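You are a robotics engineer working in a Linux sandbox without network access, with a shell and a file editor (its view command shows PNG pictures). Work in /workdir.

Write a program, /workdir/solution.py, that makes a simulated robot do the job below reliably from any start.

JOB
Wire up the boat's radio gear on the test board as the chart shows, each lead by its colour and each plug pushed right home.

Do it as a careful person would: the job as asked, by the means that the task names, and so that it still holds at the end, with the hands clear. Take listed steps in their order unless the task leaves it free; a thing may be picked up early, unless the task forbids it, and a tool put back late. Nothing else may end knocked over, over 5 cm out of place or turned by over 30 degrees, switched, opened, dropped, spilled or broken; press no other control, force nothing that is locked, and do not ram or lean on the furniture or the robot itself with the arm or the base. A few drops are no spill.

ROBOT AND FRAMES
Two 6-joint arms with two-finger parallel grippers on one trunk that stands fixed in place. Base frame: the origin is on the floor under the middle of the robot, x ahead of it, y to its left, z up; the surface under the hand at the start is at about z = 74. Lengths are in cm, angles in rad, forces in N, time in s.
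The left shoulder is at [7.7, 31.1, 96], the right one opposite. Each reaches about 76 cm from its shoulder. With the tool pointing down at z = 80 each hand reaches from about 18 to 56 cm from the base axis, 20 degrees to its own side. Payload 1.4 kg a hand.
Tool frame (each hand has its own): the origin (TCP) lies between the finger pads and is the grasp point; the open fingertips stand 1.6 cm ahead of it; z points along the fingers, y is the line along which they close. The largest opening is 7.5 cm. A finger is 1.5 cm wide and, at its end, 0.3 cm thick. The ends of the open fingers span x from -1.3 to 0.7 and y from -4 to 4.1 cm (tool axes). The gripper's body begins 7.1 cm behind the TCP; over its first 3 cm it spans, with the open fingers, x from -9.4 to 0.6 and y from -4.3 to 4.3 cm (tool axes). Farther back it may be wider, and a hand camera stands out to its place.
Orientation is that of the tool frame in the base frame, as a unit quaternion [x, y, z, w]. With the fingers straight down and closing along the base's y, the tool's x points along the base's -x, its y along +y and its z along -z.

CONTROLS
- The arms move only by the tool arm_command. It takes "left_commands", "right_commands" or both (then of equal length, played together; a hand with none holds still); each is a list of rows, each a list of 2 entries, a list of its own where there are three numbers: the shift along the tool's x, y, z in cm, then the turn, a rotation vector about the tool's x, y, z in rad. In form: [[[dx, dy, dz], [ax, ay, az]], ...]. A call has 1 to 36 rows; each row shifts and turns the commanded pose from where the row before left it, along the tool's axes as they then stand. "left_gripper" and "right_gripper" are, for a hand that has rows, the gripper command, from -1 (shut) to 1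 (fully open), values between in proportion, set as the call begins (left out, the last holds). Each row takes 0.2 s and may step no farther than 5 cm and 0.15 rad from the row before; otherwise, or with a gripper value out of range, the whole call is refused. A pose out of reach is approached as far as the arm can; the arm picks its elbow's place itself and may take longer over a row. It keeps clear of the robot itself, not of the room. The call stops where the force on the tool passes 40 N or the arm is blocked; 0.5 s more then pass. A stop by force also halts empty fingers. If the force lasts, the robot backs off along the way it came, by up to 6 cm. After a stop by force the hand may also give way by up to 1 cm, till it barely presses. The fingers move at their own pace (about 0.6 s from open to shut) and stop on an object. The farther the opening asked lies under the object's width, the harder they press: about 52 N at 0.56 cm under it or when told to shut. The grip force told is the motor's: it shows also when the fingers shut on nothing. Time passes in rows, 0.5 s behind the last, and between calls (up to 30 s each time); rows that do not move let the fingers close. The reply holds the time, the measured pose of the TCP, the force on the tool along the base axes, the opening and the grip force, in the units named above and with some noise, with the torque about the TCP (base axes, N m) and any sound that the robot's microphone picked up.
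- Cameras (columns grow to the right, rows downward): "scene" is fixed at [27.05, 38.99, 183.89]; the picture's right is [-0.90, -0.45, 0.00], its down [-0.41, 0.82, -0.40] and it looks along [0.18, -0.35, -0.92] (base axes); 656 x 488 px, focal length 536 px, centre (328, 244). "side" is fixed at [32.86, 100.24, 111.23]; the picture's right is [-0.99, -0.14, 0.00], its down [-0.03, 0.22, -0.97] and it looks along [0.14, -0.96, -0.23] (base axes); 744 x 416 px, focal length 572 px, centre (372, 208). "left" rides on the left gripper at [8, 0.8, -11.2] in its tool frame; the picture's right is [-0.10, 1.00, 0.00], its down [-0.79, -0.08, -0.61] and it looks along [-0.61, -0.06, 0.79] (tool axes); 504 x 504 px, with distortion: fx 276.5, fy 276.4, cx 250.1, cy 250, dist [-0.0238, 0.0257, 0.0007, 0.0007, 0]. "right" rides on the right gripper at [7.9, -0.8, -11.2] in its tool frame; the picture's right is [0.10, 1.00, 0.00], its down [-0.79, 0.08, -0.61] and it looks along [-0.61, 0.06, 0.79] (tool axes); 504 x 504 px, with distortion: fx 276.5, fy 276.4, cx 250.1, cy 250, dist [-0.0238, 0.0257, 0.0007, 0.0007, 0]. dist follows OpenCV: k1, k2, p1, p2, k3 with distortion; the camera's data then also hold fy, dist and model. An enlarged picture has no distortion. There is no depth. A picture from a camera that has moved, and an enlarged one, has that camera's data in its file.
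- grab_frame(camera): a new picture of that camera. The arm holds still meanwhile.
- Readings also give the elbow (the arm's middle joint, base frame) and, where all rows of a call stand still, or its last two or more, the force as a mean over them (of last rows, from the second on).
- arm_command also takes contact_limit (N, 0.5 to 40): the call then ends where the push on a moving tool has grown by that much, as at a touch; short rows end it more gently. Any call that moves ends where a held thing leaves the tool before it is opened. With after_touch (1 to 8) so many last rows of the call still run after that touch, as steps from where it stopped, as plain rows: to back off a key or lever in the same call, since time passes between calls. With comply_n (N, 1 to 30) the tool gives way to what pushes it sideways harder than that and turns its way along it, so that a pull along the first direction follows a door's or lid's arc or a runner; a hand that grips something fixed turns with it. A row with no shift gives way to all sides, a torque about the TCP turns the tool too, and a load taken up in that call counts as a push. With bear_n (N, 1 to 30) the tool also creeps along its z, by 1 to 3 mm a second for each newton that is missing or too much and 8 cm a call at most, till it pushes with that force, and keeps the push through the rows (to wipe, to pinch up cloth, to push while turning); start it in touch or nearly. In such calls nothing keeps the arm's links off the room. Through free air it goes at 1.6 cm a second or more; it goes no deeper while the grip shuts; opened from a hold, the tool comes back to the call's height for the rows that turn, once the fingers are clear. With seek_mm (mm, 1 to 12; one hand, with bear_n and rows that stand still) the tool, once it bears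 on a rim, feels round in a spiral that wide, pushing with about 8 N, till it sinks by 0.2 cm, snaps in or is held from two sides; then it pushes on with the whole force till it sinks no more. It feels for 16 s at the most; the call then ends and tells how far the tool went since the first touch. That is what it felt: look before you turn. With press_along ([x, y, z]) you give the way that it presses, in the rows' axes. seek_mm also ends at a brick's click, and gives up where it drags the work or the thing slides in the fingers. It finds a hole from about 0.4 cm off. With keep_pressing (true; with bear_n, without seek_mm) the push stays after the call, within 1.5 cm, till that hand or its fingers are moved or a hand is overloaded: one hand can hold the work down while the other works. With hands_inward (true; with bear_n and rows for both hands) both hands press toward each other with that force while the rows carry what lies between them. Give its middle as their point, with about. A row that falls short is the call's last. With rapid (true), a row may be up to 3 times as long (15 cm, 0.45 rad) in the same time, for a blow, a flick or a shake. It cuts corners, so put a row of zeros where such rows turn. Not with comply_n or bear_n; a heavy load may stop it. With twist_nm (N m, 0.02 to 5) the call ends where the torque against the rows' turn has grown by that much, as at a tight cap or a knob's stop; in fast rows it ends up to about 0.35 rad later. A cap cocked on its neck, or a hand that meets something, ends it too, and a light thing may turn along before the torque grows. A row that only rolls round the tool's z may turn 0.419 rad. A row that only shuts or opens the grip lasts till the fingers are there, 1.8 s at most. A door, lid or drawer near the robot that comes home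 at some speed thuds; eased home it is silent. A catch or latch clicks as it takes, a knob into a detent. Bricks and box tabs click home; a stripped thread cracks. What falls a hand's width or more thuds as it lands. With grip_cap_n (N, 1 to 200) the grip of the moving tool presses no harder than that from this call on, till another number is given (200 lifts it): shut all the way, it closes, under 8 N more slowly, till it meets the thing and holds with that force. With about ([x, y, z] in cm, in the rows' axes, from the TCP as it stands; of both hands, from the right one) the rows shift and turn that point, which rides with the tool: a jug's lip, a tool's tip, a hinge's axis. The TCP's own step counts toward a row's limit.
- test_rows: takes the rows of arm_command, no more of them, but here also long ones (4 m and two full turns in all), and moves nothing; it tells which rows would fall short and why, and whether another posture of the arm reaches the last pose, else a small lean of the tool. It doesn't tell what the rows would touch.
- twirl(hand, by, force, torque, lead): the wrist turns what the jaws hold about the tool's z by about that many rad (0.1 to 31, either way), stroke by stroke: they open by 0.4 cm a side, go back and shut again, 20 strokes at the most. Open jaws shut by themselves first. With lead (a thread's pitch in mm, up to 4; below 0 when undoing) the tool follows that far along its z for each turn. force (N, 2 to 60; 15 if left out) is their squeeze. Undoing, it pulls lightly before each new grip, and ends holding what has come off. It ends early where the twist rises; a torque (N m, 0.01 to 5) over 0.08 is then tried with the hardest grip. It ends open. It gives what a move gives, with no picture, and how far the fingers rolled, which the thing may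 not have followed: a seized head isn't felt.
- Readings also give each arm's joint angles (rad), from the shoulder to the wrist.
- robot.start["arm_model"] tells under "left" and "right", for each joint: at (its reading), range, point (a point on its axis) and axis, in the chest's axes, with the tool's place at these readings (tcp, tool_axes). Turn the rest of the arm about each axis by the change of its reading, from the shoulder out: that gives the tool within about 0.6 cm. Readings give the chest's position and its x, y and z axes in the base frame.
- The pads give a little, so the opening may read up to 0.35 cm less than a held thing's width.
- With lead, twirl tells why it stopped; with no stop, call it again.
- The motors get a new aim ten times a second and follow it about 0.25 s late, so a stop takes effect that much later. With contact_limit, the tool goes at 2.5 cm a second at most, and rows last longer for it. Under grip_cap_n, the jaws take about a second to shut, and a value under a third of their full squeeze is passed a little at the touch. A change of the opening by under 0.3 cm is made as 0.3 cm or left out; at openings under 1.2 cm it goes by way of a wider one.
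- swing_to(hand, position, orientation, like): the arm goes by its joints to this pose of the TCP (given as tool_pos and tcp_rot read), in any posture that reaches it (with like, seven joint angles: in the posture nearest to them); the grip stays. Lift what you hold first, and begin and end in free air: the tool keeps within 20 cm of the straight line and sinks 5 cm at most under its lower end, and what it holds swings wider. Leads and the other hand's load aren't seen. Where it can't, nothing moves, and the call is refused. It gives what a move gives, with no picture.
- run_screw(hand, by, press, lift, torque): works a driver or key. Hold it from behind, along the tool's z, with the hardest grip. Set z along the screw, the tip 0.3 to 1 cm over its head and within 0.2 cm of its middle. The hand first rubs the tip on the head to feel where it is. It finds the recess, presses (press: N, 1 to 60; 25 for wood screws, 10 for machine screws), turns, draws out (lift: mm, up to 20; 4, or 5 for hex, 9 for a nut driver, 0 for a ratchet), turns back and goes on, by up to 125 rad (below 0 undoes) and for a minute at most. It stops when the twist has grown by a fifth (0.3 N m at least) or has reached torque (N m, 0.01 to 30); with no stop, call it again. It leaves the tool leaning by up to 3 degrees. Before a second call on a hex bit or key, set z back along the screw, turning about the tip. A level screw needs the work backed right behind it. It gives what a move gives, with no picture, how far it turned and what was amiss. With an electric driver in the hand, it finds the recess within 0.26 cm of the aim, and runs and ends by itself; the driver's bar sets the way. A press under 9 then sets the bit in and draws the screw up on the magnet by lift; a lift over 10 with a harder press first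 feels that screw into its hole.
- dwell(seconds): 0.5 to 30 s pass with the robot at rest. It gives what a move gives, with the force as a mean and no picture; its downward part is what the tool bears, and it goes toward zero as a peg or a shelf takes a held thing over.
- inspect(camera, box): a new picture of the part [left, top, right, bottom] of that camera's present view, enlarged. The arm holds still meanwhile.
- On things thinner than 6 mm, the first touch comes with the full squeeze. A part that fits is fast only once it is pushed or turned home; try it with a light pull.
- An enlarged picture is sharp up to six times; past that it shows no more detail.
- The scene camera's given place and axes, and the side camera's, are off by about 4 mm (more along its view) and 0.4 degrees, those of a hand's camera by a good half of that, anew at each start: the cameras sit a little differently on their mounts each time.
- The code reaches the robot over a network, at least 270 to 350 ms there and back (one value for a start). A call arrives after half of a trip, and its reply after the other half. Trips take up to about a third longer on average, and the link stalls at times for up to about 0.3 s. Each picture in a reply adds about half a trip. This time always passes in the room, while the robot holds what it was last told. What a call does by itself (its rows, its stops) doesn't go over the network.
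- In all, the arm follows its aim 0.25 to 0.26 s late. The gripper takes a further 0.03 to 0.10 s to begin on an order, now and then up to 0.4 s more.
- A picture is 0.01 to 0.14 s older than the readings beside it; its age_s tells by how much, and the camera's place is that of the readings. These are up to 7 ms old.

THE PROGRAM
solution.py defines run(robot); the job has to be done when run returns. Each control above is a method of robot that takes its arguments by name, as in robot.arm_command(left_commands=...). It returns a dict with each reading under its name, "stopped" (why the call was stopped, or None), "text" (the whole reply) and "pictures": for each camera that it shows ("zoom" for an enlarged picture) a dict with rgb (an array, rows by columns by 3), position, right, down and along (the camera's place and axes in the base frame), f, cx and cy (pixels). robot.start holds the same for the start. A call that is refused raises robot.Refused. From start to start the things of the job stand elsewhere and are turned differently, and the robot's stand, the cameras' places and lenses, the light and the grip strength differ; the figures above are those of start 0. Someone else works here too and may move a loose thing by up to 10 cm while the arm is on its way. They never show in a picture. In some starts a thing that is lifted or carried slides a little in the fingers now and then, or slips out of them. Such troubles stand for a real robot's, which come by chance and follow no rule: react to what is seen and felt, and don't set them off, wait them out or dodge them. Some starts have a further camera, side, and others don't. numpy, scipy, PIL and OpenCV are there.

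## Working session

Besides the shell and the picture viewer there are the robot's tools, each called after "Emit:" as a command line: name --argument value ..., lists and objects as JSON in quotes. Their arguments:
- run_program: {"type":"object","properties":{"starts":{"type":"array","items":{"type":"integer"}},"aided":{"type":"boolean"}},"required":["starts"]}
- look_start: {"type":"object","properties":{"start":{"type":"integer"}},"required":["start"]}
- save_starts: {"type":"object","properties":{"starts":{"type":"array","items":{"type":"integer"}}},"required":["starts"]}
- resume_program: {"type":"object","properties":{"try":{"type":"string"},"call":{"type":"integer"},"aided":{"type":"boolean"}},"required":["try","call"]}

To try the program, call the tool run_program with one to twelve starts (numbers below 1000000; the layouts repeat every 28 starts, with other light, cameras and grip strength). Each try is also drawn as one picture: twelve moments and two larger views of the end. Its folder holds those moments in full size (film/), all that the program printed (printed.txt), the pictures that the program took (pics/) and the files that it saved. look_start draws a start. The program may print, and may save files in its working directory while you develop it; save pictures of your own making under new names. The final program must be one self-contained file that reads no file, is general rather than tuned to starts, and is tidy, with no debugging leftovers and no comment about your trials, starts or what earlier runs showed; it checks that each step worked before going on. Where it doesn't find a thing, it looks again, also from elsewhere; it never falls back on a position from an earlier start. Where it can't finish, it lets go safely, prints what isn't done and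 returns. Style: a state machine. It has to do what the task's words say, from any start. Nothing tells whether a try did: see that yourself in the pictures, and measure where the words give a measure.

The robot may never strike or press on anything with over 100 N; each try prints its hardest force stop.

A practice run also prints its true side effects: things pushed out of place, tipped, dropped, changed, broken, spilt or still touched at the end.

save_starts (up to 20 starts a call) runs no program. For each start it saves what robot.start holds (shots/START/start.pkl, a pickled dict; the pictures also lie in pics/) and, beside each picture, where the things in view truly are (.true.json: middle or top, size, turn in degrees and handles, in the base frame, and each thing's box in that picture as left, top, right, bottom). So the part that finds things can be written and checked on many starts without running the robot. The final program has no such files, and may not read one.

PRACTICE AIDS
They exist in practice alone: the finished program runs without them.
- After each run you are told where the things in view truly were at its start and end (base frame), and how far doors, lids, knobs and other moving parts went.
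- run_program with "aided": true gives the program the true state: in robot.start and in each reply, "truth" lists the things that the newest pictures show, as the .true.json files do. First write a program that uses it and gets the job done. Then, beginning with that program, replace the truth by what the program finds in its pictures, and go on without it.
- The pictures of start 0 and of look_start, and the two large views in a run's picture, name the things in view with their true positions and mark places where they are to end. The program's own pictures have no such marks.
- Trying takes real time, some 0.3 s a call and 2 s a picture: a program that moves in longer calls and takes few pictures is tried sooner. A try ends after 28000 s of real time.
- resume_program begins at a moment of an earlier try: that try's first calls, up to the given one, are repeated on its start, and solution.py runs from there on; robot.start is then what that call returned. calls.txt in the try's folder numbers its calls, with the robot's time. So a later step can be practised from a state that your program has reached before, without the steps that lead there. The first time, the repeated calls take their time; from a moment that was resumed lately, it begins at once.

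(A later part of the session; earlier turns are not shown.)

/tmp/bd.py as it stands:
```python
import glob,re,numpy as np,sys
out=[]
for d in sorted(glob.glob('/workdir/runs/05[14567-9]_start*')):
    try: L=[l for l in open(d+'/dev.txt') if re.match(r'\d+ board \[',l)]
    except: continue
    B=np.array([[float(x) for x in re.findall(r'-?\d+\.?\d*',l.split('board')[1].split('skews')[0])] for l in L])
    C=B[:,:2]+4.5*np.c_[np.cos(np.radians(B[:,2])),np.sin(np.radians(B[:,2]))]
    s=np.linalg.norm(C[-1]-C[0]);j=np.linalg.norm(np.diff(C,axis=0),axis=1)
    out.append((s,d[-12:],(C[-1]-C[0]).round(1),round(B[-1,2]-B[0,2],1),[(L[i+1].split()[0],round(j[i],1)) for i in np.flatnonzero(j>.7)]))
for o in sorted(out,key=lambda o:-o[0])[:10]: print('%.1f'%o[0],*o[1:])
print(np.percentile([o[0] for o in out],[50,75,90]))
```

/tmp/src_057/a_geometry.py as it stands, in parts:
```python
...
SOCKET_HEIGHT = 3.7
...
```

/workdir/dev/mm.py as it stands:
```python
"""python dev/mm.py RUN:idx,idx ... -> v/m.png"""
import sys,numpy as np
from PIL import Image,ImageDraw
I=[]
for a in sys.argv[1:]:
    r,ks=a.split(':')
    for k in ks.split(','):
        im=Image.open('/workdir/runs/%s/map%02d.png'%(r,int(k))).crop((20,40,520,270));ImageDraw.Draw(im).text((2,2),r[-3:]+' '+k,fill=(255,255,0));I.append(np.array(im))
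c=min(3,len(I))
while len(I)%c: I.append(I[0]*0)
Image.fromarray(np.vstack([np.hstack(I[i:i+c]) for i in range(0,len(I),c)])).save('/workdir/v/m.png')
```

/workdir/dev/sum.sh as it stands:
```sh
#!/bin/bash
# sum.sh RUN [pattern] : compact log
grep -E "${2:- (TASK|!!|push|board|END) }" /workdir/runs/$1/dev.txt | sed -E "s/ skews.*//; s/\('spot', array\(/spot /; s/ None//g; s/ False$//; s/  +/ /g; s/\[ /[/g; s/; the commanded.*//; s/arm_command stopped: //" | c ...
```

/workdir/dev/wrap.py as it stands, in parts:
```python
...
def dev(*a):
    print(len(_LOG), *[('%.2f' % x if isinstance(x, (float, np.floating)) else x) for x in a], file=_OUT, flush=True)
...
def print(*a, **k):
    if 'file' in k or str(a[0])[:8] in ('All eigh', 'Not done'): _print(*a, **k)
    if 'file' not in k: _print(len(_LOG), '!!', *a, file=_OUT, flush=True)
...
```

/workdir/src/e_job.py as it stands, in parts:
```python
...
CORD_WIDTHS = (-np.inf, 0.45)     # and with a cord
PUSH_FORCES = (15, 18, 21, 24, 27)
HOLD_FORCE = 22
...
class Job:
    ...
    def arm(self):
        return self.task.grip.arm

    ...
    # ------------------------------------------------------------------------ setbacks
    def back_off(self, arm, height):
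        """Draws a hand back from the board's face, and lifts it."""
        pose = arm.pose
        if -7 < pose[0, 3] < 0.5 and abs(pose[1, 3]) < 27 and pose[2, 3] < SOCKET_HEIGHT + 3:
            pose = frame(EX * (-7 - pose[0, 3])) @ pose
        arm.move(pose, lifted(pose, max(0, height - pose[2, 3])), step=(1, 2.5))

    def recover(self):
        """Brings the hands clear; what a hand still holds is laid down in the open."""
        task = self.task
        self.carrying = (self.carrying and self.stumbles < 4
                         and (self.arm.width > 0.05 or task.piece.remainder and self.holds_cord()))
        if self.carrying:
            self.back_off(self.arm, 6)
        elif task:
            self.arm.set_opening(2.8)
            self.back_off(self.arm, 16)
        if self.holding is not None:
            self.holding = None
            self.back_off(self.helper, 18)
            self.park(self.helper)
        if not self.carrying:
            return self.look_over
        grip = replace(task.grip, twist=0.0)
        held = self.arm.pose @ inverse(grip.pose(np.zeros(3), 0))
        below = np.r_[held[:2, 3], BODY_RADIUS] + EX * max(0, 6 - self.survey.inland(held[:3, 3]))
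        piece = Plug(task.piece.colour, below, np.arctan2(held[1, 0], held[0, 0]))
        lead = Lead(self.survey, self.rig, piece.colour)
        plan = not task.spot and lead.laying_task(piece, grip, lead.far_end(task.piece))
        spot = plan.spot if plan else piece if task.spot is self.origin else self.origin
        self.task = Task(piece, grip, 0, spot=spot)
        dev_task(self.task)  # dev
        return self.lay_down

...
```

Emit:
run_program --starts '[448,450,451,452,453,455,456,457,458,459,460,461]'

```text
start 448: the program ran to its end; ended at 900 s after 410 calls; force stops 0; side effects: none; picture: runs/057_start448/film.png
truly, at the start (base frame, cm): green lead middle [55.2, 24.0, 74.2]; green plug middle [37.0, 25.7, 74.6], turned 85.0 degrees; green plug middle [73.4, 22.2, 74.6], turned -96.0 degrees; blue lead middle [44.8, -0.6, 74.2]; blue plug middle [45.1, 17.7, 74.6], turned -1.0 degrees; blue plug middle [44.6, -18.9, 74.6], turned 179.0 degrees; yellow lead middle [37.0, -0.7, 74.2]; yellow plug middle [39.1, 19.8, 74.6], turned -6.0 degrees; yellow plug middle [35.1, -21.1, 74.6], turned 174.0 degrees; red lead middle [55.1, -35.0, 74.2]; red plug middle [37.4, -31.5, 74.6], turned 78.0 degrees; red plug middle [72.8, -38.7, 74.6], turned -102.0 degrees; radio test board middle [55.9, -2.4, 80.3], turned -83.0 degrees; scrap tray middle [38.5, 41.0, 75.4], turned -90.0 degrees
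truly, at the end (base frame, cm): green lead middle [33.8, 12.2, 75.9]; green plug middle [43.3, 12.7, 77.7], turned -77.0 degrees; green plug middle [41.8, 18.7, 77.7], turned -75.0 degrees; blue lead middle [38.3, 0.4, 76.2]; blue plug middle [45.8, 1.8, 77.7], turned -77.0 degrees; blue plug middle [44.4, 7.8, 77.7], turned -76.0 degrees; yellow lead middle [42.4, -13.1, 76.2]; yellow plug middle [46.8, -3.1, 77.7], turned 99.0 degrees; yellow plug middle [52.2, -26.0, 77.7], turned -77.0 degrees; red lead middle [39.6, -13.6, 75.9]; red plug middle [47.9, -8.0, 77.7], turned -76.0 degrees; red plug middle [50.0, -16.6, 77.7], turned -76.0 degrees; scrap tray middle [38.5, 41.0, 75.4], turned -90.0 degrees; motor clamp middle [36.8, 57.0, 74.5], turned -95.0 degrees; thumb nut middle [42.3, 57.0, 74.8], turned 0.0 degrees; launch hull middle [52.0, 55.0, 79.0], turned -90.0 degrees
All eight plugs are home.

start 450: the program ran to its end; ended at 916 s after 430 calls; force stops 0; side effects: none; picture: runs/057_start450/film.png
truly, at the start (base frame, cm): green lead middle [58.7, 15.1, 74.2]; green plug middle [40.5, 17.2, 74.6], turned 83.0 degrees; blue lead middle [34.9, -18.2, 74.3]; blue plug middle [26.4, -2.3, 74.6], turned 27.0 degrees; blue plug middle [38.0, -35.1, 74.6], turned 173.0 degrees; yellow lead middle [31.5, -14.1, 74.2]; yellow plug middle [35.6, 4.7, 74.6], turned 19.0 degrees; yellow plug middle [29.9, -32.3, 74.6], turned -143.0 degrees; red lead middle [54.0, -51.2, 74.2]; red plug middle [36.3, -54.5, 74.6], turned 100.0 degrees; red plug middle [71.8, -48.1, 74.6], turned -80.0 degrees; radio test board middle [53.1, -15.7, 80.2], turned -88.0 degrees; scrap tray middle [33.5, 26.0, 75.4], turned -90.0 degrees
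truly, at the end (base frame, cm): green lead middle [36.4, 3.6, 76.2]; green plug middle [46.3, 1.1, 77.7], turned 92.0 degrees; green plug middle [46.1, 7.3, 77.7], turned 93.0 degrees; blue lead middle [38.2, -4.2, 76.1]; blue plug middle [46.8, -10.1, 77.7], turned -88.0 degrees; blue plug middle [46.5, -3.9, 77.7], turned -88.0 degrees; yellow lead middle [38.0, -26.5, 75.6]; yellow plug middle [46.7, -15.1, 77.7], turned -88.0 degrees; yellow plug middle [47.6, -38.6, 77.6], turned -88.0 degrees; red lead middle [37.6, -24.0, 75.7]; red plug middle [46.9, -20.1, 77.7], turned -88.0 degrees; red plug middle [47.2, -28.9, 77.6], turned -87.0 degrees; motor clamp middle [31.8, 42.0, 74.5], turned -95.0 degrees; scrap tray middle [33.5, 26.0, 75.4], turned -90.0 degrees; thumb nut middle [37.3, 42.0, 74.8], turned 0.0 degrees; launch hull middle [47.0, 40.0, 79.0], turned -90.0 degrees
All eight plugs are home.

start 451: the program ran to its end; ended at 816 s after 400 calls; force stops 0; side effects: none; picture: runs/057_start451/film.png
truly, at the start (base frame, cm): green lead middle [57.5, 28.6, 74.2]; green plug middle [39.4, 25.9, 74.6], turned 98.0 degrees; green plug middle [75.6, 31.2, 74.6], turned -82.0 degrees; blue lead middle [45.4, -6.4, 74.2]; blue plug middle [45.2, 11.9, 74.6], turned 1.0 degrees; blue plug middle [45.6, -24.7, 74.6], turned -179.0 degrees; yellow lead middle [40.3, -1.7, 74.2]; yellow plug middle [40.9, 18.8, 74.6], turned -2.0 degrees; yellow plug middle [39.8, -22.3, 74.6], turned 178.0 degrees; red lead middle [58.7, -31.5, 74.2]; red plug middle [41.5, -36.9, 74.6], turned 107.0 degrees; red plug middle [76.0, -26.2, 74.6], turned -73.0 degrees; radio test board middle [54.7, -3.3, 80.2], turned -88.0 degrees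; scrap tray middle [38.5, 41.0, 75.4], turned -90.0 degrees
truly, at the end (base frame, cm): green lead middle [38.1, 16.9, 75.9]; green plug middle [48.0, 13.5, 77.7], turned -88.0 degrees; green plug middle [47.7, 19.7, 77.7], turned -88.0 degrees; blue lead middle [40.0, 8.3, 76.0]; blue plug middle [48.4, 2.3, 77.7], turned -88.0 degrees; blue plug middle [48.1, 8.5, 77.7], turned -88.0 degrees; yellow lead middle [39.5, -14.5, 75.8]; yellow plug middle [48.3, -2.8, 77.7], turned -86.0 degrees; yellow plug middle [49.2, -26.2, 77.7], turned -87.0 degrees; red lead middle [39.3, -11.6, 75.9]; red plug middle [48.5, -7.7, 77.7], turned -85.0 degrees; red plug middle [48.9, -16.5, 77.7], turned -87.0 degrees; scrap tray middle [38.5, 41.0, 75.4], turned -90.0 degrees; motor clamp middle [36.8, 57.0, 74.5], turned -95.0 degrees; thumb nut middle [42.3, 57.0, 74.8], turned 0.0 degrees; launch hull middle [52.0, 55.0, 79.0], turned -90.0 degrees
All eight plugs are home.

start 452: the program ran to its end; ended at 761 s after 369 calls; force stops 0; side effects: none; picture: runs/057_start452/film.png
truly, at the start (base frame, cm): green lead middle [53.8, 19.8, 74.2]; green plug middle [35.5, 20.0, 74.6], turned 89.0 degrees; green plug middle [72.1, 19.5, 74.6], turned -91.0 degrees; blue lead middle [37.2, -9.4, 74.2]; blue plug middle [37.9, 8.9, 74.6], turned -2.0 degrees; blue plug middle [36.6, -27.7, 74.6], turned 178.0 degrees; yellow lead middle [31.3, -16.0, 74.2]; yellow plug middle [31.8, 4.6, 74.6], turned -1.0 degrees; yellow plug middle [31.0, -36.5, 74.6], turned 179.0 degrees; red lead middle [53.8, -36.6, 74.2]; red plug middle [35.8, -35.8, 74.6], turned 88.0 degrees; radio test board middle [52.4, -10.2, 80.3], turned -89.0 degrees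; scrap tray middle [33.5, 31.0, 75.4], turned -90.0 degrees; wiring chart middle [69.7, -4.7, 87.3], turned -89.0 degrees
truly, at the end (base frame, cm): green lead middle [36.0, 10.7, 76.1]; green plug middle [45.7, 6.8, 77.7], turned -91.0 degrees; green plug middle [46.0, 13.0, 77.7], turned -93.0 degrees; blue lead middle [37.3, 2.3, 76.0]; blue plug middle [45.2, -4.4, 77.7], turned -93.0 degrees; blue plug middle [45.5, 1.8, 77.7], turned -92.0 degrees; yellow lead middle [35.1, -20.1, 75.7]; yellow plug middle [44.8, -9.4, 77.7], turned -92.0 degrees; yellow plug middle [43.8, -32.8, 77.7], turned -93.0 degrees; red lead middle [35.0, -19.5, 76.5]; red plug middle [44.6, -14.3, 77.7], turned -92.0 degrees; red plug middle [44.2, -23.2, 77.7], turned 89.0 degrees; scrap tray middle [33.5, 31.0, 75.4], turned -90.0 degrees; motor clamp middle [31.8, 47.0, 74.5], turned -95.0 degrees; thumb nut middle [37.3, 47.0, 74.8], turned 0.0 degrees; launch hull middle [47.0, 45.0, 79.0], turned -90.0 degrees
All eight plugs are home.

start 453: the program ran to its end; ended at 813 s after 393 calls; force stops 2, the hardest at 40 N; side effects: none; picture: runs/057_start453/film.png
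truly, at the start (base frame, cm): green lead middle [51.5, 23.7, 74.2]; green plug middle [33.2, 23.4, 74.6], turned 91.0 degrees; green plug middle [69.8, 23.9, 74.6], turned -89.0 degrees; blue lead middle [36.3, -9.6, 74.2]; blue plug middle [36.4, 8.7, 74.6], turned 0.0 degrees; blue plug middle [36.2, -27.9, 74.6], turned 180.0 degrees; yellow lead middle [43.9, -1.1, 74.2]; yellow plug middle [45.1, 19.5, 74.6], turned -3.0 degrees; yellow plug middle [42.8, -21.6, 74.6], turned 177.0 degrees; red lead middle [56.8, -32.2, 74.3]; red plug middle [38.9, -34.2, 74.6], turned 96.0 degrees; red plug middle [74.8, -30.4, 74.6], turned -84.0 degrees; radio test board middle [55.4, -4.9, 80.3], turned -93.0 degrees; scrap tray middle [33.5, 36.0, 75.4], turned -90.0 degrees
truly, at the end (base frame, cm): green lead middle [40.6, 16.9, 75.9]; green plug middle [50.1, 12.4, 77.7], turned -93.0 degrees; green plug middle [50.5, 18.6, 77.7], turned -93.0 degrees; blue lead middle [41.7, 8.0, 76.0]; blue plug middle [49.5, 1.2, 77.7], turned -93.0 degrees; blue plug middle [49.9, 7.4, 77.7], turned -93.0 degrees; yellow lead middle [39.1, -14.8, 75.8]; yellow plug middle [49.0, -3.8, 77.7], turned -92.0 degrees; yellow plug middle [47.7, -27.3, 77.7], turned -93.0 degrees; red lead middle [39.2, -12.0, 75.9]; red plug middle [48.7, -8.8, 77.7], turned -94.0 degrees; red plug middle [48.3, -17.6, 77.7], turned -93.0 degrees; scrap tray middle [33.5, 36.0, 75.4], turned -90.0 degrees; motor clamp middle [31.8, 52.0, 74.5], turned -95.0 degrees; thumb nut middle [37.3, 52.0, 74.8], turned 0.0 degrees; launch hull middle [47.0, 50.0, 79.0], turned -90.0 degrees
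All eight plugs are home.

start 455: the program ran to its end; ended at 768 s after 373 calls; force stops 0; side effects: none; picture: runs/057_start455/film.png
truly, at the start (base frame, cm): green lead middle [51.5, 22.6, 74.2]; green plug middle [33.3, 21.1, 74.6], turned 95.0 degrees; green plug middle [69.8, 24.0, 74.6], turned -85.0 degrees; blue lead middle [39.5, -3.4, 74.2]; blue plug middle [40.4, 14.9, 74.6], turned -3.0 degrees; blue plug middle [38.6, -21.7, 74.6], turned 177.0 degrees; yellow lead middle [32.7, -8.2, 74.2]; yellow plug middle [36.1, 12.1, 74.6], turned -9.0 degrees; yellow plug middle [29.4, -28.5, 74.6], turned 171.0 degrees; red lead middle [47.8, -36.9, 74.2]; red plug middle [30.0, -34.1, 74.6], turned 81.0 degrees; red plug middle [65.7, -39.9, 74.6], turned -99.0 degrees; radio test board middle [49.9, -8.0, 80.2], turned -91.0 degrees; scrap tray middle [33.5, 36.0, 75.4], turned -90.0 degrees
truly, at the end (base frame, cm): green lead middle [34.1, 12.8, 76.1]; green plug middle [44.0, 9.0, 77.7], turned -87.0 degrees; green plug middle [44.0, 15.2, 77.7], turned -91.0 degrees; blue lead middle [35.7, 4.3, 76.1]; blue plug middle [43.8, -2.1, 77.7], turned -91.0 degrees; blue plug middle [43.9, 4.0, 77.7], turned -90.0 degrees; yellow lead middle [34.2, -18.6, 75.8]; yellow plug middle [43.6, -7.2, 77.7], turned -90.0 degrees; yellow plug middle [43.4, -30.7, 77.7], turned -91.0 degrees; red lead middle [34.2, -15.6, 75.8]; red plug middle [43.5, -12.2, 77.7], turned -90.0 degrees; red plug middle [43.5, -21.0, 77.7], turned -89.0 degrees; scrap tray middle [33.5, 36.0, 75.4], turned -90.0 degrees; motor clamp middle [31.8, 52.0, 74.5], turned -95.0 degrees; thumb nut middle [37.3, 52.0, 74.8], turned 0.0 degrees;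 launch hull middle [47.0, 50.0, 79.0], turned -90.0 degrees
All eight plugs are home.

start 456: the program ran to its end; ended at 798 s after 399 calls; force stops 0; side effects: none; picture: runs/057_start456/film.png
truly, at the start (base frame, cm): green lead middle [55.6, 20.8, 74.3]; green plug middle [37.3, 19.9, 74.6], turned 93.0 degrees; green plug middle [73.8, 21.5, 74.6], turned -87.0 degrees; blue lead middle [33.5, -4.4, 74.2]; blue plug middle [29.1, 12.9, 74.6], turned 2.0 degrees; blue plug middle [38.4, -21.8, 74.6], turned -169.0 degrees; yellow lead middle [32.6, -0.2, 74.3]; yellow plug middle [31.9, 20.4, 74.6], turned 9.0 degrees; yellow plug middle [33.0, -20.8, 74.6], turned -172.0 degrees; red lead middle [53.2, -37.1, 74.2]; red plug middle [35.1, -37.8, 74.6], turned 92.0 degrees; red plug middle [71.3, -36.5, 74.6], turned -88.0 degrees; radio test board middle [51.9, -6.9, 80.3], turned -100.0 degrees; scrap tray middle [33.5, 36.0, 75.4], turned -90.0 degrees
truly, at the end (base frame, cm): green lead middle [38.9, 13.9, 76.0]; green plug middle [48.0, 10.8, 77.7], turned -100.0 degrees; green plug middle [48.9, 17.0, 77.7], turned 81.0 degrees; blue lead middle [37.8, 4.5, 75.7]; blue plug middle [46.3, -0.2, 77.7], turned -99.0 degrees; blue plug middle [47.2, 5.9, 77.7], turned -99.0 degrees; yellow lead middle [34.3, -16.0, 76.0]; yellow plug middle [45.3, -5.1, 77.7], turned 84.0 degrees; yellow plug middle [41.7, -28.4, 77.7], turned 82.0 degrees; red lead middle [34.5, -13.2, 76.1]; red plug middle [44.5, -10.1, 77.7], turned 82.0 degrees; red plug middle [43.2, -18.8, 77.7], turned 81.0 degrees; scrap tray middle [33.5, 36.0, 75.4], turned -90.0 degrees; motor clamp middle [31.8, 52.0, 74.5], turned -95.0 degrees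; thumb nut middle [37.3, 52.0, 74.8], turned 0.0 degrees; launch hull middle [47.0, 50.0, 79.0], turned -90.0 degrees
All eight plugs are home.

start 457: the program ran to its end; ended at 832 s after 403 calls; force stops 0; side effects: none; picture: runs/057_start457/film.png
truly, at the start (base frame, cm): green lead middle [51.9, 23.8, 74.2]; green plug middle [33.7, 21.6, 74.6], turned 97.0 degrees; green plug middle [70.0, 26.0, 74.6], turned -83.0 degrees; blue lead middle [39.0, -7.1, 74.2]; blue plug middle [41.5, 11.0, 74.6], turned -11.0 degrees; blue plug middle [37.2, -25.2, 74.6], turned 174.0 degrees; yellow lead middle [40.7, -0.6, 74.3]; yellow plug middle [40.4, 19.7, 74.6], turned -8.0 degrees; yellow plug middle [41.0, -21.0, 74.6], turned 178.0 degrees; red lead middle [57.2, -34.8, 74.2]; red plug middle [39.6, -39.3, 74.6], turned 104.0 degrees; red plug middle [74.7, -30.5, 74.6], turned -76.0 degrees; radio test board middle [53.1, -5.4, 80.2], turned -83.0 degrees; scrap tray middle [33.5, 36.0, 75.4], turned -90.0 degrees; launch hull middle [47.0, 50.0, 79.0], turned -90.0 degrees
truly, at the end (base frame, cm): green lead middle [34.7, 13.9, 76.0]; green plug middle [45.0, 10.7, 77.7], turned -83.0 degrees; green plug middle [44.1, 16.9, 77.7], turned -83.0 degrees; blue lead middle [37.9, 0.6, 76.0]; blue plug middle [46.3, -0.4, 77.7], turned -83.0 degrees; blue plug middle [45.6, 5.7, 77.7], turned -83.0 degrees; yellow lead middle [39.2, -18.5, 75.8]; yellow plug middle [46.7, -5.4, 77.7], turned 97.0 degrees; yellow plug middle [49.5, -28.7, 77.7], turned 96.0 degrees; red lead middle [38.4, -14.9, 75.8]; red plug middle [47.3, -10.4, 77.7], turned -83.0 degrees; red plug middle [48.3, -19.1, 77.7], turned -84.0 degrees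; scrap tray middle [33.5, 36.0, 75.4], turned -90.0 degrees; motor clamp middle [31.8, 52.0, 74.5], turned -95.0 degrees; thumb nut middle [37.3, 52.0, 74.8], turned 0.0 degrees; launch hull middle [47.0, 50.0, 79.0], turned -90.0 degrees
All eight plugs are home.

start 458: the program ran to its end; ended at 776 s after 385 calls; force stops 1, the hardest at 40 N; side effects: none; picture: runs/057_start458/film.png
truly, at the start (base frame, cm): green lead middle [47.9, 24.9, 74.2]; green plug middle [29.7, 27.0, 74.6], turned 83.0 degrees; green plug middle [66.0, 22.7, 74.6], turned -97.0 degrees; blue lead middle [38.4, -13.7, 74.2]; blue plug middle [36.6, 4.5, 74.6], turned 6.0 degrees; blue plug middle [40.3, -31.9, 74.6], turned -174.0 degrees; yellow lead middle [30.3, -11.3, 74.2]; yellow plug middle [31.9, 9.2, 74.6], turned -4.0 degrees; yellow plug middle [28.7, -31.8, 74.6], turned 176.0 degrees; red lead middle [47.4, -39.1, 74.2]; red plug middle [29.3, -39.7, 74.6], turned 91.0 degrees; red plug middle [65.4, -38.8, 74.6], turned -89.0 degrees; radio test board middle [53.6, -6.3, 80.2], turned -97.0 degrees; scrap tray middle [33.5, 36.0, 75.4], turned -90.0 degrees
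truly, at the end (base frame, cm): green lead middle [40.1, 16.0, 75.9]; green plug middle [49.4, 11.3, 77.7], turned -96.0 degrees; green plug middle [50.1, 17.5, 77.7], turned -97.0 degrees; blue lead middle [40.2, 6.9, 76.1]; blue plug middle [48.1, 0.2, 77.7], turned -97.0 degrees; blue plug middle [48.9, 6.3, 77.7], turned -96.0 degrees; yellow lead middle [36.8, -15.3, 75.7]; yellow plug middle [47.3, -4.8, 77.7], turned -95.0 degrees; yellow plug middle [44.7, -28.1, 77.7], turned -96.0 degrees; red lead middle [37.1, -12.5, 76.0]; red plug middle [46.8, -9.8, 77.8], turned -97.0 degrees; red plug middle [45.8, -18.5, 77.7], turned -98.0 degrees; scrap tray middle [33.5, 36.0, 75.4], turned -90.0 degrees; motor clamp middle [31.8, 52.0, 74.5], turned -95.0 degrees; thumb nut middle [37.3, 52.0, 74.8], turned 0.0 degrees; launch hull middle [47.0, 50.0, 79.0], turned -90.0 degrees
All eight plugs are home.

start 459: the program ran to its end; ended at 782 s after 381 calls; force stops 0; side effects: none; picture: runs/057_start459/film.png
truly, at the start (base frame, cm): green lead middle [47.7, 25.8, 74.2]; green plug middle [29.4, 26.2, 74.6], turned 89.0 degrees; green plug middle [66.0, 25.3, 74.6], turned -91.0 degrees; blue lead middle [39.0, 1.1, 74.2]; blue plug middle [38.1, 19.4, 74.6], turned 3.0 degrees; blue plug middle [40.0, -17.2, 74.6], turned -177.0 degrees; yellow lead middle [28.2, -9.6, 74.2]; yellow plug middle [29.1, 11.0, 74.6], turned -3.0 degrees; yellow plug middle [27.3, -30.1, 74.6], turned 177.0 degrees; red lead middle [48.6, -37.4, 74.2]; red plug middle [30.7, -40.3, 74.6], turned 99.0 degrees; red plug middle [66.4, -34.6, 74.6], turned -81.0 degrees; radio test board middle [50.8, -6.2, 80.2], turned -93.0 degrees; scrap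 tray middle [33.5, 36.0, 75.4], turned -90.0 degrees
truly, at the end (base frame, cm): green lead middle [35.8, 14.5, 76.0]; green plug middle [45.2, 11.1, 77.7], turned -93.0 degrees; green plug middle [45.9, 17.3, 77.7], turned -93.0 degrees; blue lead middle [35.4, 4.1, 76.1]; blue plug middle [45.3, 6.1, 77.7], turned -94.0 degrees; blue plug middle [45.0, -0.1, 77.7], turned -93.0 degrees; yellow lead middle [34.7, -16.1, 75.7]; yellow plug middle [44.5, -5.1, 77.7], turned -93.0 degrees; yellow plug middle [43.3, -28.6, 77.7], turned -92.0 degrees; red lead middle [34.6, -13.7, 76.1]; red plug middle [44.3, -10.1, 77.7], turned 89.0 degrees; red plug middle [43.8, -18.9, 77.7], turned -93.0 degrees; scrap tray middle [33.5, 36.0, 75.4], turned -90.0 degrees; launch hull middle [47.0, 50.0, 79.0], turned -90.0 degrees
All eight plugs are home.

start 460: the program ran to its end; ended at 1139 s after 535 calls; force stops 2, the hardest at 43 N; side effects: none; picture: runs/057_start460/film.png
truly, at the start (base frame, cm): green lead middle [54.6, 21.3, 74.2]; green plug middle [36.6, 24.4, 74.6], turned 80.0 degrees; green plug middle [72.7, 18.3, 74.6], turned -100.0 degrees; blue lead middle [37.7, -5.4, 74.2]; blue plug middle [38.2, 12.9, 74.6], turned -1.0 degrees; blue plug middle [37.3, -23.7, 74.6], turned 179.0 degrees; yellow lead middle [31.9, -5.2, 74.2]; yellow plug middle [32.8, 15.4, 74.6], turned -2.0 degrees; yellow plug middle [31.1, -25.7, 74.6], turned 178.0 degrees; red lead middle [50.6, -39.9, 74.2]; red plug middle [32.7, -37.6, 74.6], turned 82.0 degrees; red plug middle [68.5, -42.5, 74.6], turned -98.0 degrees; radio test board middle [50.5, -8.1, 80.2], turned -98.0 degrees; scrap tray middle [33.5, 36.0, 75.4], turned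 -90.0 degrees
truly, at the end (base frame, cm): green lead middle [37.0, 12.4, 76.0]; green plug middle [46.6, 8.2, 77.7], turned -90.0 degrees; green plug middle [47.0, 14.4, 77.7], turned -95.0 degrees; blue lead middle [38.1, 3.9, 76.0]; blue plug middle [45.9, -2.9, 77.7], turned -94.0 degrees; blue plug middle [46.3, 3.2, 77.7], turned -93.0 degrees; yellow lead middle [35.4, -18.5, 75.7]; yellow plug middle [45.4, -7.9, 77.7], turned -94.0 degrees; yellow plug middle [43.9, -31.4, 77.7], turned -93.0 degrees; red lead middle [35.2, -17.0, 77.0]; red plug middle [45.0, -12.8, 77.7], turned 83.0 degrees; red plug middle [44.5, -21.7, 77.7], turned 86.0 degrees; scrap tray middle [33.5, 36.0, 75.4], turned -90.0 degrees; launch hull middle [47.0, 50.0, 79.0], turned -90.0 degrees
All eight plugs are home.

start 461: the program ran to its end; ended at 811 s after 389 calls; force stops 0; side effects: none; picture: runs/057_start461/film.png
truly, at the start (base frame, cm): green lead middle [53.4, 33.9, 74.2]; green plug middle [35.3, 36.3, 74.6], turned 82.0 degrees; green plug middle [71.5, 31.4, 74.6], turned -98.0 degrees; blue lead middle [46.6, 0.5, 74.2]; blue plug middle [48.3, 18.7, 74.6], turned -5.0 degrees; blue plug middle [44.9, -17.7, 74.6], turned 175.0 degrees; yellow lead middle [37.6, 7.7, 74.2]; yellow plug middle [38.5, 28.2, 74.6], turned -3.0 degrees; yellow plug middle [36.7, -12.9, 74.6], turned 177.0 degrees; red lead middle [61.8, -30.1, 74.2]; red plug middle [43.9, -27.6, 74.6], turned 82.0 degrees; red plug middle [79.7, -32.7, 74.6], turned -98.0 degrees; radio test board middle [58.5, 3.9, 80.2], turned -94.0 degrees; scrap tray middle [38.5, 46.0, 75.4], turned -90.0 degrees
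truly, at the end (base frame, cm): green lead middle [44.3, 24.2, 76.0]; green plug middle [53.7, 21.3, 77.7], turned 91.0 degrees; green plug middle [54.2, 27.5, 77.7], turned -77.0 degrees; blue lead middle [43.3, 14.6, 75.9]; blue plug middle [53.3, 16.4, 77.7], turned -95.0 degrees; blue plug middle [52.9, 10.2, 77.7], turned -94.0 degrees; yellow lead middle [42.1, -5.3, 75.8]; yellow plug middle [52.3, 5.2, 77.7], turned -94.0 degrees; yellow plug middle [50.5, -18.2, 77.7], turned -94.0 degrees; red lead middle [42.1, -5.0, 76.3]; red plug middle [51.8, 0.2, 77.7], turned 85.0 degrees; red plug middle [51.2, -8.6, 77.8], turned 89.0 degrees; scrap tray middle [38.5, 46.0, 75.4], turned -90.0 degrees; motor clamp middle [36.8, 62.0, 74.5], turned -95.0 degrees; thumb nut middle [42.3, 62.0, 74.8], turned 0.0 degrees; launch hull middle [52.0, 60.0, 79.0], turned -90.0 degrees
All eight plugs are home.
```

```bash
cd /workdir && for r in runs/057_*; do echo "$(basename $r) rounds $(grep -c '== choose' $r/dev.txt) seat $(grep ' seat ' $r/dev.txt | awk '{print $5}' | sort -n | tail -1) $(grep -E '!!|STOPPED' $r/dev.txt | grep -v 'All eight' | sed 's/arm_command stopped//g' | cut -c1-80 | tr '\n' ';')"; done; python /tmp/bd.py | head -5; W=130 bash dev/sum.sh 057_start460 ' (TASK|!!|END|heard) '; W=130 bash dev/sum.sh 057_start448 ' (TASK|board) ' | head -12
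```

```text
057_start448 rounds 11 seat 0.31 396 STOPPED  in row 12 (left hand): the arm was blocked (hand on something outsi;
057_start450 rounds 12 seat 0.26 
057_start451 rounds 12 seat 0.28 
057_start452 rounds 11 seat 0.30 
057_start453 rounds 11 seat 0.26 57 STOPPED  in row 10 (left hand): the force on the tool passed its limit at 40 ;234 STOPPED  in row 19 (left hand): the force on the tool passed its limit at 40;
057_start455 rounds 11 seat 0.28 
057_start456 rounds 12 seat 0.24 
057_start457 rounds 12 seat 0.29 
057_start458 rounds 11 seat 0.21 362 STOPPED  in row 5 (left hand): the force on the tool passed its limit at 40 ;
057_start459 rounds 11 seat 0.24 
057_start460 rounds 15 seat 0.20 181 !! take: the plug sits badly in the fingers;383 !! take: the plug does not show between the fingers;456 STOPPED  in row 13 (left hand): the arm was blocked (hand on something outsi;460 STOPPED  in row 25 (right hand): the force on the tool passed its limit at 4;461 !! push_home: the board gives way;465 !! lay_down: the lead is caught;467 !! lay_down: the lead is caught;474 STOPPED  in row 5 (right hand): the force on the tool passed its limit at 43;474 !! lay_down: : stopped in row 5 (right hand): the force on the tool passed i;489 !! take: the fingers have not got it alone (opening 1.3 cm);
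057_start461 rounds 11 seat 0.22 
3.3 054_start232 [-3.3  0.6] 8.3 [('101', np.float64(1.5)), ('143', np.float64(1.1))]
3.1 057_start448 [-3.  -0.8] 3.7 [('101', np.float64(2.8))]
3.0 051_start196 [-2.8 -0.9] 1.9 [('103', np.float64(2.9))]
2.9 051_start221 [2.8 0.8] -7.9 [('112', np.float64(3.8)), ('160', np.float64(2.9)), ('203', np.float64(1.0)), ('250', np.float64(1.0)), ('341', np.float64(1.0)), ('563', np.float64(0.9)), ('613', np.float64(2.2)), ('678', np.float64(0.8)), ('723', np.float64(2.1))]
2.7 051_start212 [-2.7 -0. ] 0.6 [('96', np.float64(1.0)), ('183', np.float64(0.9))]
5 TASK yellow [-11.8 -20.2] -84.00 right [20. 0. 12.] False 3.20 cost 3.81 socket spot [-11.6, -40. ]), -84) ()
29 TASK blue [-10.4 18.8] 96.00 right [35. 0. 0.] False 3.20 cost 1.32 socket 5.80 ()
92 heard snap
101 TASK green [-13.4 30.2] -180.00 left [20. 0. 0.] True 3.20 cost 5.17 socket spot [-8.8, -5. ]), -144) [[-3.0, 31.0, 26.0], [-2
136 TASK green [-6.8 28.2] 96.00 left [35. 0. -12.] False 3.20 cost 0.59 socket 23.20 ()
160 heard snap
169 TASK green [-10.6 -6.2] -66.00 left [35. 0. 0.] False 3.20 cost 2.67 socket 17.00 ()
181 !! take: the plug sits badly in the fingers
182 TASK green [-11.25 -5.55] -64.00 left [35. 0. 0.] False 3.20 cost 0 socket spot [-17.2, 6.2]), -120) ()
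197 TASK green [-18.4 7.6] -60.00 left [35. 0. 0.] False 3.20 cost 0.10 socket 17.00 ()
221 heard snap
230 TASK blue [-5. -19.4] -54.00 left [42. 0. 0.] False 3.20 cost 0.70 socket 12.00 ()
256 heard snap
265 TASK yellow [-18. 1.] 102.00 right [35. 0. 0.] False 3.20 cost 1.29 socket 0.80 ()
288 heard snap
297 TASK yellow [-12. -33.] -78.00 right [35. 0. 0.] False 3.20 cost 0.03 socket -22.65 ()
330 heard snap
339 TASK red [-8.6 -32.2] -180.00 right [20. 0. 0.] True 3.20 cost 5.39 socket spot [-15.8, 3.4]), 132) [[-3.0, -30.0, 26.0], [-24
372 TASK red [-4.4 -31. ] -102.00 right [35. 7. 12.] False 3.20 cost 6.21 socket -13.05 ()
383 !! take: the plug does not show between the fingers
384 TASK red [-6.52 -30.34] -72.00 right [35. 7. 0.] False 3.20 cost 0 socket spot [-11.6, -26. ]), -72) ()
397 TASK red [-11. -28.2] -84.00 right [35. 0. 0.] False 3.20 cost 2.21 socket -13.05 ()
420 heard snap
429 TASK red [-15.6 7.6] 54.00 right [35. 0. 0.] False 3.20 cost 0.59 socket -4.20 ()
461 !! push_home: the board gives way
464 TASK red [2.8 -4.88] -2.00 right [35. 0. 0.] False 3.20 cost 0 socket spot [-18.6, 13.2]), 108) ()
465 !! lay_down: the lead is caught
466 TASK red [0.85 -5.35] -1.00 right [35. 0. 0.] False 3.20 cost 0 socket spot [-16.07, 8.83]), 59) ()
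467 !! lay_down: the lead is caught
468 TASK red [1.81 -5.51] -2.00 right [35. 0. 0.] False 3.20 cost 0 socket spot [1.81, -5.51]), -2) ()
474 !! lay_down: stopped in row 5 (right hand): the force on the tool passed its limit at 43 N (the readings are from after the st
481 TASK red [-1.4 -6.6] -36.00 right [42. 0. 24.] False 3.20 cost 4.72 socket -4.20 ()
489 !! take: the fingers have not got it alone (opening 1.3 cm)
496 TASK red [-2. -7.4] -30.00 left [42. 0. 12.] False 3.20 cost 3.04 socket -4.20 ()
522 heard snap
535 !! All eight plugs are home.
535 END real 1666
5 board [51.67 -2.4 ] 9.60
5 TASK yellow [-18.6 -15.8] -102.00 right [20. 0. 12.] False 3.20 cost 6.67 socket spot [-6. , -37.2]), -96) ()
29 board [51.44 -2.8 ] 7.62
29 TASK blue [-3.4 21. ] 78.00 right [42. -7. -12.] False 3.20 cost 2.32 socket 5.80 ()
66 board [51.48 -2.8 ] 7.43
66 TASK green [-10. 30.2] 168.00 left [20. 0. 0.] True 3.20 cost 5.36 socket spot [-15.8, -6.4]), -168) [[-3.0, 30.0, 26.0], [-28.
101 board [48.77 -3.14] 14.48
101 TASK green [-4.8 25. ] 60.00 left [35. 0. -12.] False 3.20 cost 0.67 socket 23.20 ()
136 board [48.53 -3.42] 13.50
136 TASK green [-13.4 -3.8] -108.00 left [35. 0. 0.] False 3.20 cost 1.91 socket 17.00 ()
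172 board [48.61 -3.4 ] 13.05
172 TASK blue [-7. -13.6] -102.00 left [42. 7. 0.] False 3.20 cost 1.49 socket 12.00 ()
```

```bash
cd /workdir && awk '$1>=440 && $1<=480' runs/057_start460/dev.txt | grep -E ' (push|holder|ring|hold|gate|STOPPED|first|run|tow|laid|==) ' | sed -E 's/  +/ /g' | cut -c1-170; awk '$1>=66 && $1<=100' runs/057_start448/dev.txt | grep -E ' (tow|laid) ' | sed -E 's/  +/ /g' | cut -c1-70 | tr '\n' ';'; python dev/mm.py 057_start448:2,3 051_start196:2,3 054_start232:2,3 057_start460:12,13,14
```

```text
440 hold [-0.31 -0.12 0.05] [ 0.17 10.23] 0.74 1.10
440 == carry real 1314 t 925.90
441 == sight_board real 1322 t 930.30
442 gate 0.57 [ 0.42 -0.5 0.35] [-2.01 -1.14 0.3 ]
443 hold [-0.3 -0.03 0.07] [-0.16 10.36] 0.57 1.10
443 == steady_board real 1329 t 930.30
446 holder [-0.29 -0.08 0.45] [ 2.8 17.2 6.6]
446 == approach real 1336 t 940.60
447 first [-3.36 -0.68 0.18]
448 hold [-0.34 -0.03 0.09] [-0.07 9.77] 0.60 1.08
448 ring [ 0.06 -0.12 -0.11] 0.81
448 == line_up real 1344 t 943.40
450 hold [-0.26 -0.04 0.08] [-0.29 10.38] 0.71 1.08
450 ring [ 0.06 -0.2 -0.06] 0.31
450 run [-0.4 0.19 0.03]
451 run [-0.33 0.27 0.13]
452 run [-0.59 0.41 0.21]
453 run [-0.74 0.08 -0.02]
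453 == push_home real 1375 t 957.90
455 push 15 [ 0.53 -0.07 0.07] [-0.29 -0.09 0.45]
456 STOPPED arm_command stopped in row 13 (left hand): the arm was blocked (hand on something outside); the commanded pose is now the measured one
457 push 18 [ 0.55 -0.15 0.05] [-0.32 -0.09 0.4 ]
458 push 21 [ 0.55 -0.14 0.04] [-0.32 -0.1 0.38]
459 push 24 [ 1.08 -0.21 0.05] [-0.24 -0.14 0.4 ]
460 STOPPED arm_command stopped in row 25 (right hand): the force on the tool passed its limit at 40 N (the readings are from after the stop); the commanded pose is now t
461 push 27 [ 4.54 -0.39 0.44] [ 0.52 -0.51 0.4 ]
461 == recover real 1447 t 993.70
464 == lay_down real 1459 t 1000.30
465 tow 5.55 [ 1. -5. 6.] [8.4, 5.1, -18.8]
465 == recover real 1464 t 1002.10
466 == lay_down real 1470 t 1003.70
467 tow 5.20 [ 1. -5. 16.] [2.4, 1.3, 0.2]
467 == recover real 1474 t 1005.40
468 == lay_down real 1476 t 1007.10
469 tow 1.12 [ 0. -6. 12.] [-0.8, 0.8, 0.8]
470 tow 0.69 [-5. -6. 11.] [1.6, 0.6, 0.0]
471 tow 1.19 [-6. -6. 11.] [-1.8, -0.7, 1.0]
472 tow 1.36 [-3. -6. 10.] [-3.0, -2.1, 0.5]
473 tow 1.72 [-1. -6. 8.] [-6.4, -1.7, 2.7]
474 STOPPED arm_command stopped in row 5 (right hand): the force on the tool passed its limit at 43 N (the readings are from after the stop); the commanded pose is now th
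474 == recover real 1490 t 1016.40
476 == look_over real 1494 t 1020.50
77 tow 2.21 [-9. 30. 10.] [4.2, -0.9, -5.6];78 tow 2.08 [-8. 30. 14.] [3.7, -0.7, -6.3];79 tow 1.35 [-6. 30. 21.] [-0.1, 0.4, -1.5];80 tow 1.51 [-3. 30. 26.] [0.5, -0.4, -1.7];81 tow 0.84 [-9. 30. 28.] [1.1, 0.5, 1.0];82 tow 0.73 [-15. 30. 28.] [0.4, 0.3, 0.8];83 tow 0.96 [-22. 30. 28.] [1.0, 1.0, 1.4];84 tow 0.85 [-28. 30. 28.] [1.3, 0.0, 0.4];85 tow 0.99 [-29. 26. 27.] [0.2, 1.0, -1.8];86 tow 1.35 [-29. 22. 27.] [-0.2, 2.0, -2.7];87 tow 1.43 [-28. 18. 26.] [0.4, 2.5, -1.2];88 tow 1.35 [-27. 13. 25.] [-0.5, 2.3, -1.3];89 tow 1.07 [-26. 8. 23.] [-0.5, 2.9, -1.1];90 tow 1.10 [-24. 4. 19.] [-1.8, 3.6, -0.3];91 tow 1.03 [-22. 0. 16.] [-2.8, 2.2, -1.2];92 tow 0.79 [-19. -3. 12.] [-2.4, 4.9, -0.5];93 tow 0.87 [-16. -7. 8.] [-3.5, 4.6, 0.1];94 laid [-0.03 -0.43 0.49] 1.08 [-0.3, 0.5, 2.2];
```

View /workdir/v/m.png

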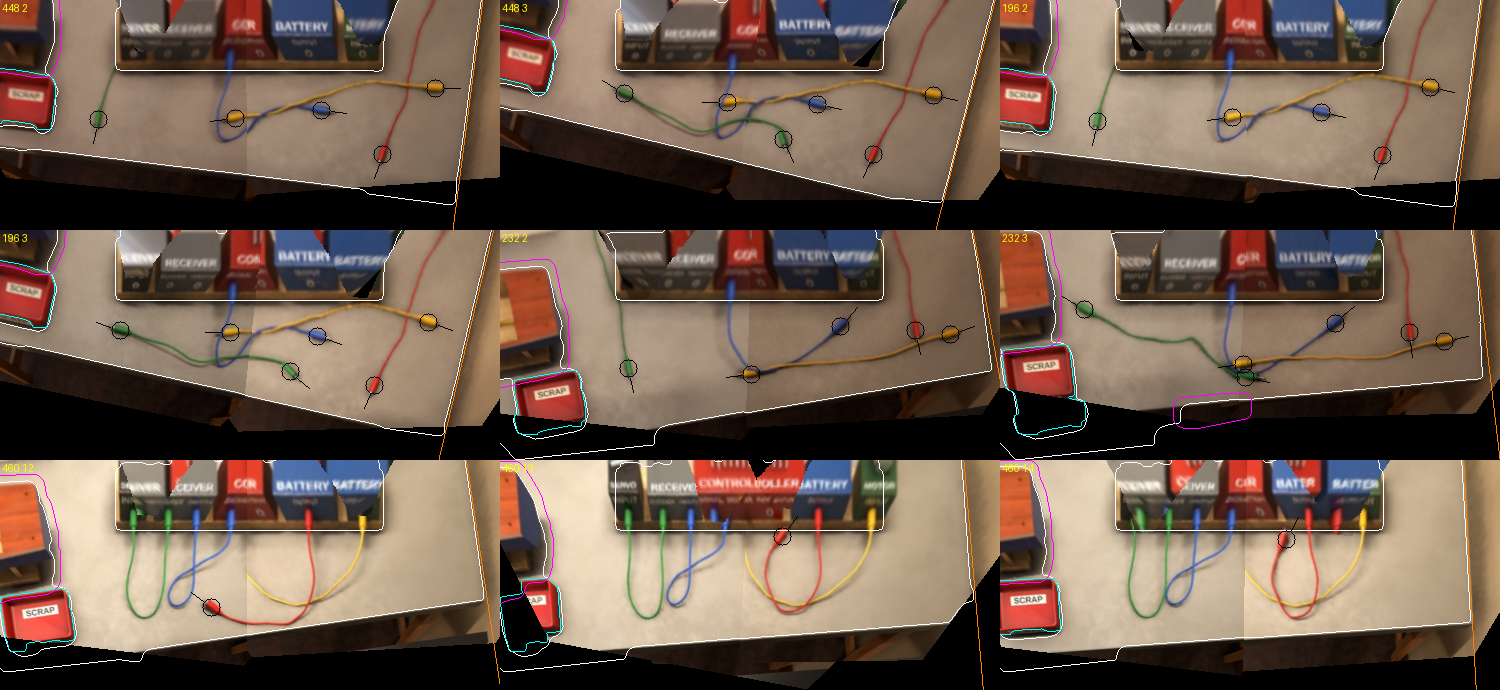

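```bash
cd /workdir && cat > /tmp/ps.py <<'E'
import glob,re,collections,numpy as np
S=collections.defaultdict(lambda:[0,0,0]);seqs=[]
for d in sorted(glob.glob('/workdir/runs/0[45][13-9]_start*')):
    if d.split('/')[-1][:3]<'044': continue
    try: L=open(d+'/dev.txt').read().split('\n')
    except: continue
    cur=[]
    for i,l in enumerate(L):
        m=re.match(r'(\d+) push (\d+) \[([^\]]*)\] (\w*)',l)
        if not m: continue
        f=int(m[2]);o=[float(x) for x in m[3].split()];snap=bool(m[4])
        if f==15: cur=[];seqs.append((d[-12:],m[1],cur))
        give='gives way' in L[i+1]
        cur.append('%.2f%s%s'%(o[0],'*'*snap,'!'*give));S[f][0]+=1;S[f][1]+=snap;S[f][2]+=give
print(dict(S))
for r,c,s in seqs:
    if len(s)>=4 or '!' in s[-1]: print(r,c,*s)
E
python /tmp/ps.py
```

```text
{15: [824, 636, 5], 18: [50, 23, 2], 21: [25, 4, 2], 24: [18, 0, 2], 27: [14, 0, 1]}
044_start149 481 0.48 0.51 0.56 1.35 1.56
044_start149 500 0.97 1.00 1.15 0.92 1.55
044_start149 518 1.00 0.86 1.07 1.28 1.38
047_start156 373 0.77 0.75 0.78 0.88 1.56
047_start156 391 0.89 1.07 1.01 1.10 1.13
047_start167 138 0.49 0.76 2.12!
047_start167 191 0.57 1.02 2.32!
047_start169 257 0.50 3.60!
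047_start172 288 1.72!
047_start174 590 0.43 0.44 0.44 0.47 1.25
047_start174 634 0.94 0.95 0.92 0.92 1.36
051_start212 124 0.45 0.50 0.53 0.58 0.56
051_start221 136 1.77 2.43!
051_start221 185 2.62!
051_start221 232 2.20!
051_start221 323 2.23!
051_start221 545 2.37!
054_start231 120 0.63 0.68 0.74 0.87 1.43
054_start233 427 0.55 1.10 1.03 1.05 1.43
055_start279 65 0.55 1.46 1.36 1.60 1.67
055_start279 202 1.62 1.70 1.74 2.47!
055_start279 252 0.60 0.57 0.63 1.50
055_start279 268 0.96 1.04 1.23 1.36
055_start279 282 0.84 1.05 0.96 1.11 1.02
055_start279 298 0.62 0.58 0.72 1.32 1.33
055_start279 316 1.77 1.83 1.88 2.02!
057_start460 455 0.53 0.55 0.55 1.08 4.54!
```

```bash
cd /workdir && python - <<'E'
p='src/e_job.py';s=open(p).read()
s=s.replace("PUSH_FORCES = (15, 18, 21, 24, 27)","PUSH_FORCES = (15, 18, 21)")
s=s.replace('''    def back_off(self, arm, height):
        """Draws a hand back from the board's face, and lifts it."""
        pose = arm.pose
        if -7 < pose[0, 3] < 0.5 and abs(pose[1, 3]) < 27 and pose[2, 3] < SOCKET_HEIGHT + 3:
''','''    def back_off(self, arm, height, give=0.5):
        """Draws a hand back from the board's face, which may have given way, and lifts it."""
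        pose = arm.pose
        if -7 < pose[0, 3] < give and abs(pose[1, 3]) < 27 and pose[2, 3] < SOCKET_HEIGHT + 3:
''')
s=s.replace("            self.back_off(self.arm, 6)\n","            self.back_off(self.arm, 6, give=8)\n")
open(p,'w').write(s)
E
diff -r src /tmp/src_057; ./build.sh && cp -r src /tmp/src_058
```

```text
diff -r src/e_job.py /tmp/src_057/e_job.py
10c10
< PUSH_FORCES = (15, 18, 21)
---
> PUSH_FORCES = (15, 18, 21, 24, 27)
474,475c474,475
<     def back_off(self, arm, height, give=0.5):
<         """Draws a hand back from the board's face, which may have given way, and lifts it."""
---
>     def back_off(self, arm, height):
>         """Draws a hand back from the board's face, and lifts it."""
477c477
<         if -7 < pose[0, 3] < give and abs(pose[1, 3]) < 27 and pose[2, 3] < SOCKET_HEIGHT + 3:
---
>         if -7 < pose[0, 3] < 0.5 and abs(pose[1, 3]) < 27 and pose[2, 3] < SOCKET_HEIGHT + 3:
487c487
<             self.back_off(self.arm, 6, give=8)
---
>             self.back_off(self.arm, 6)
```

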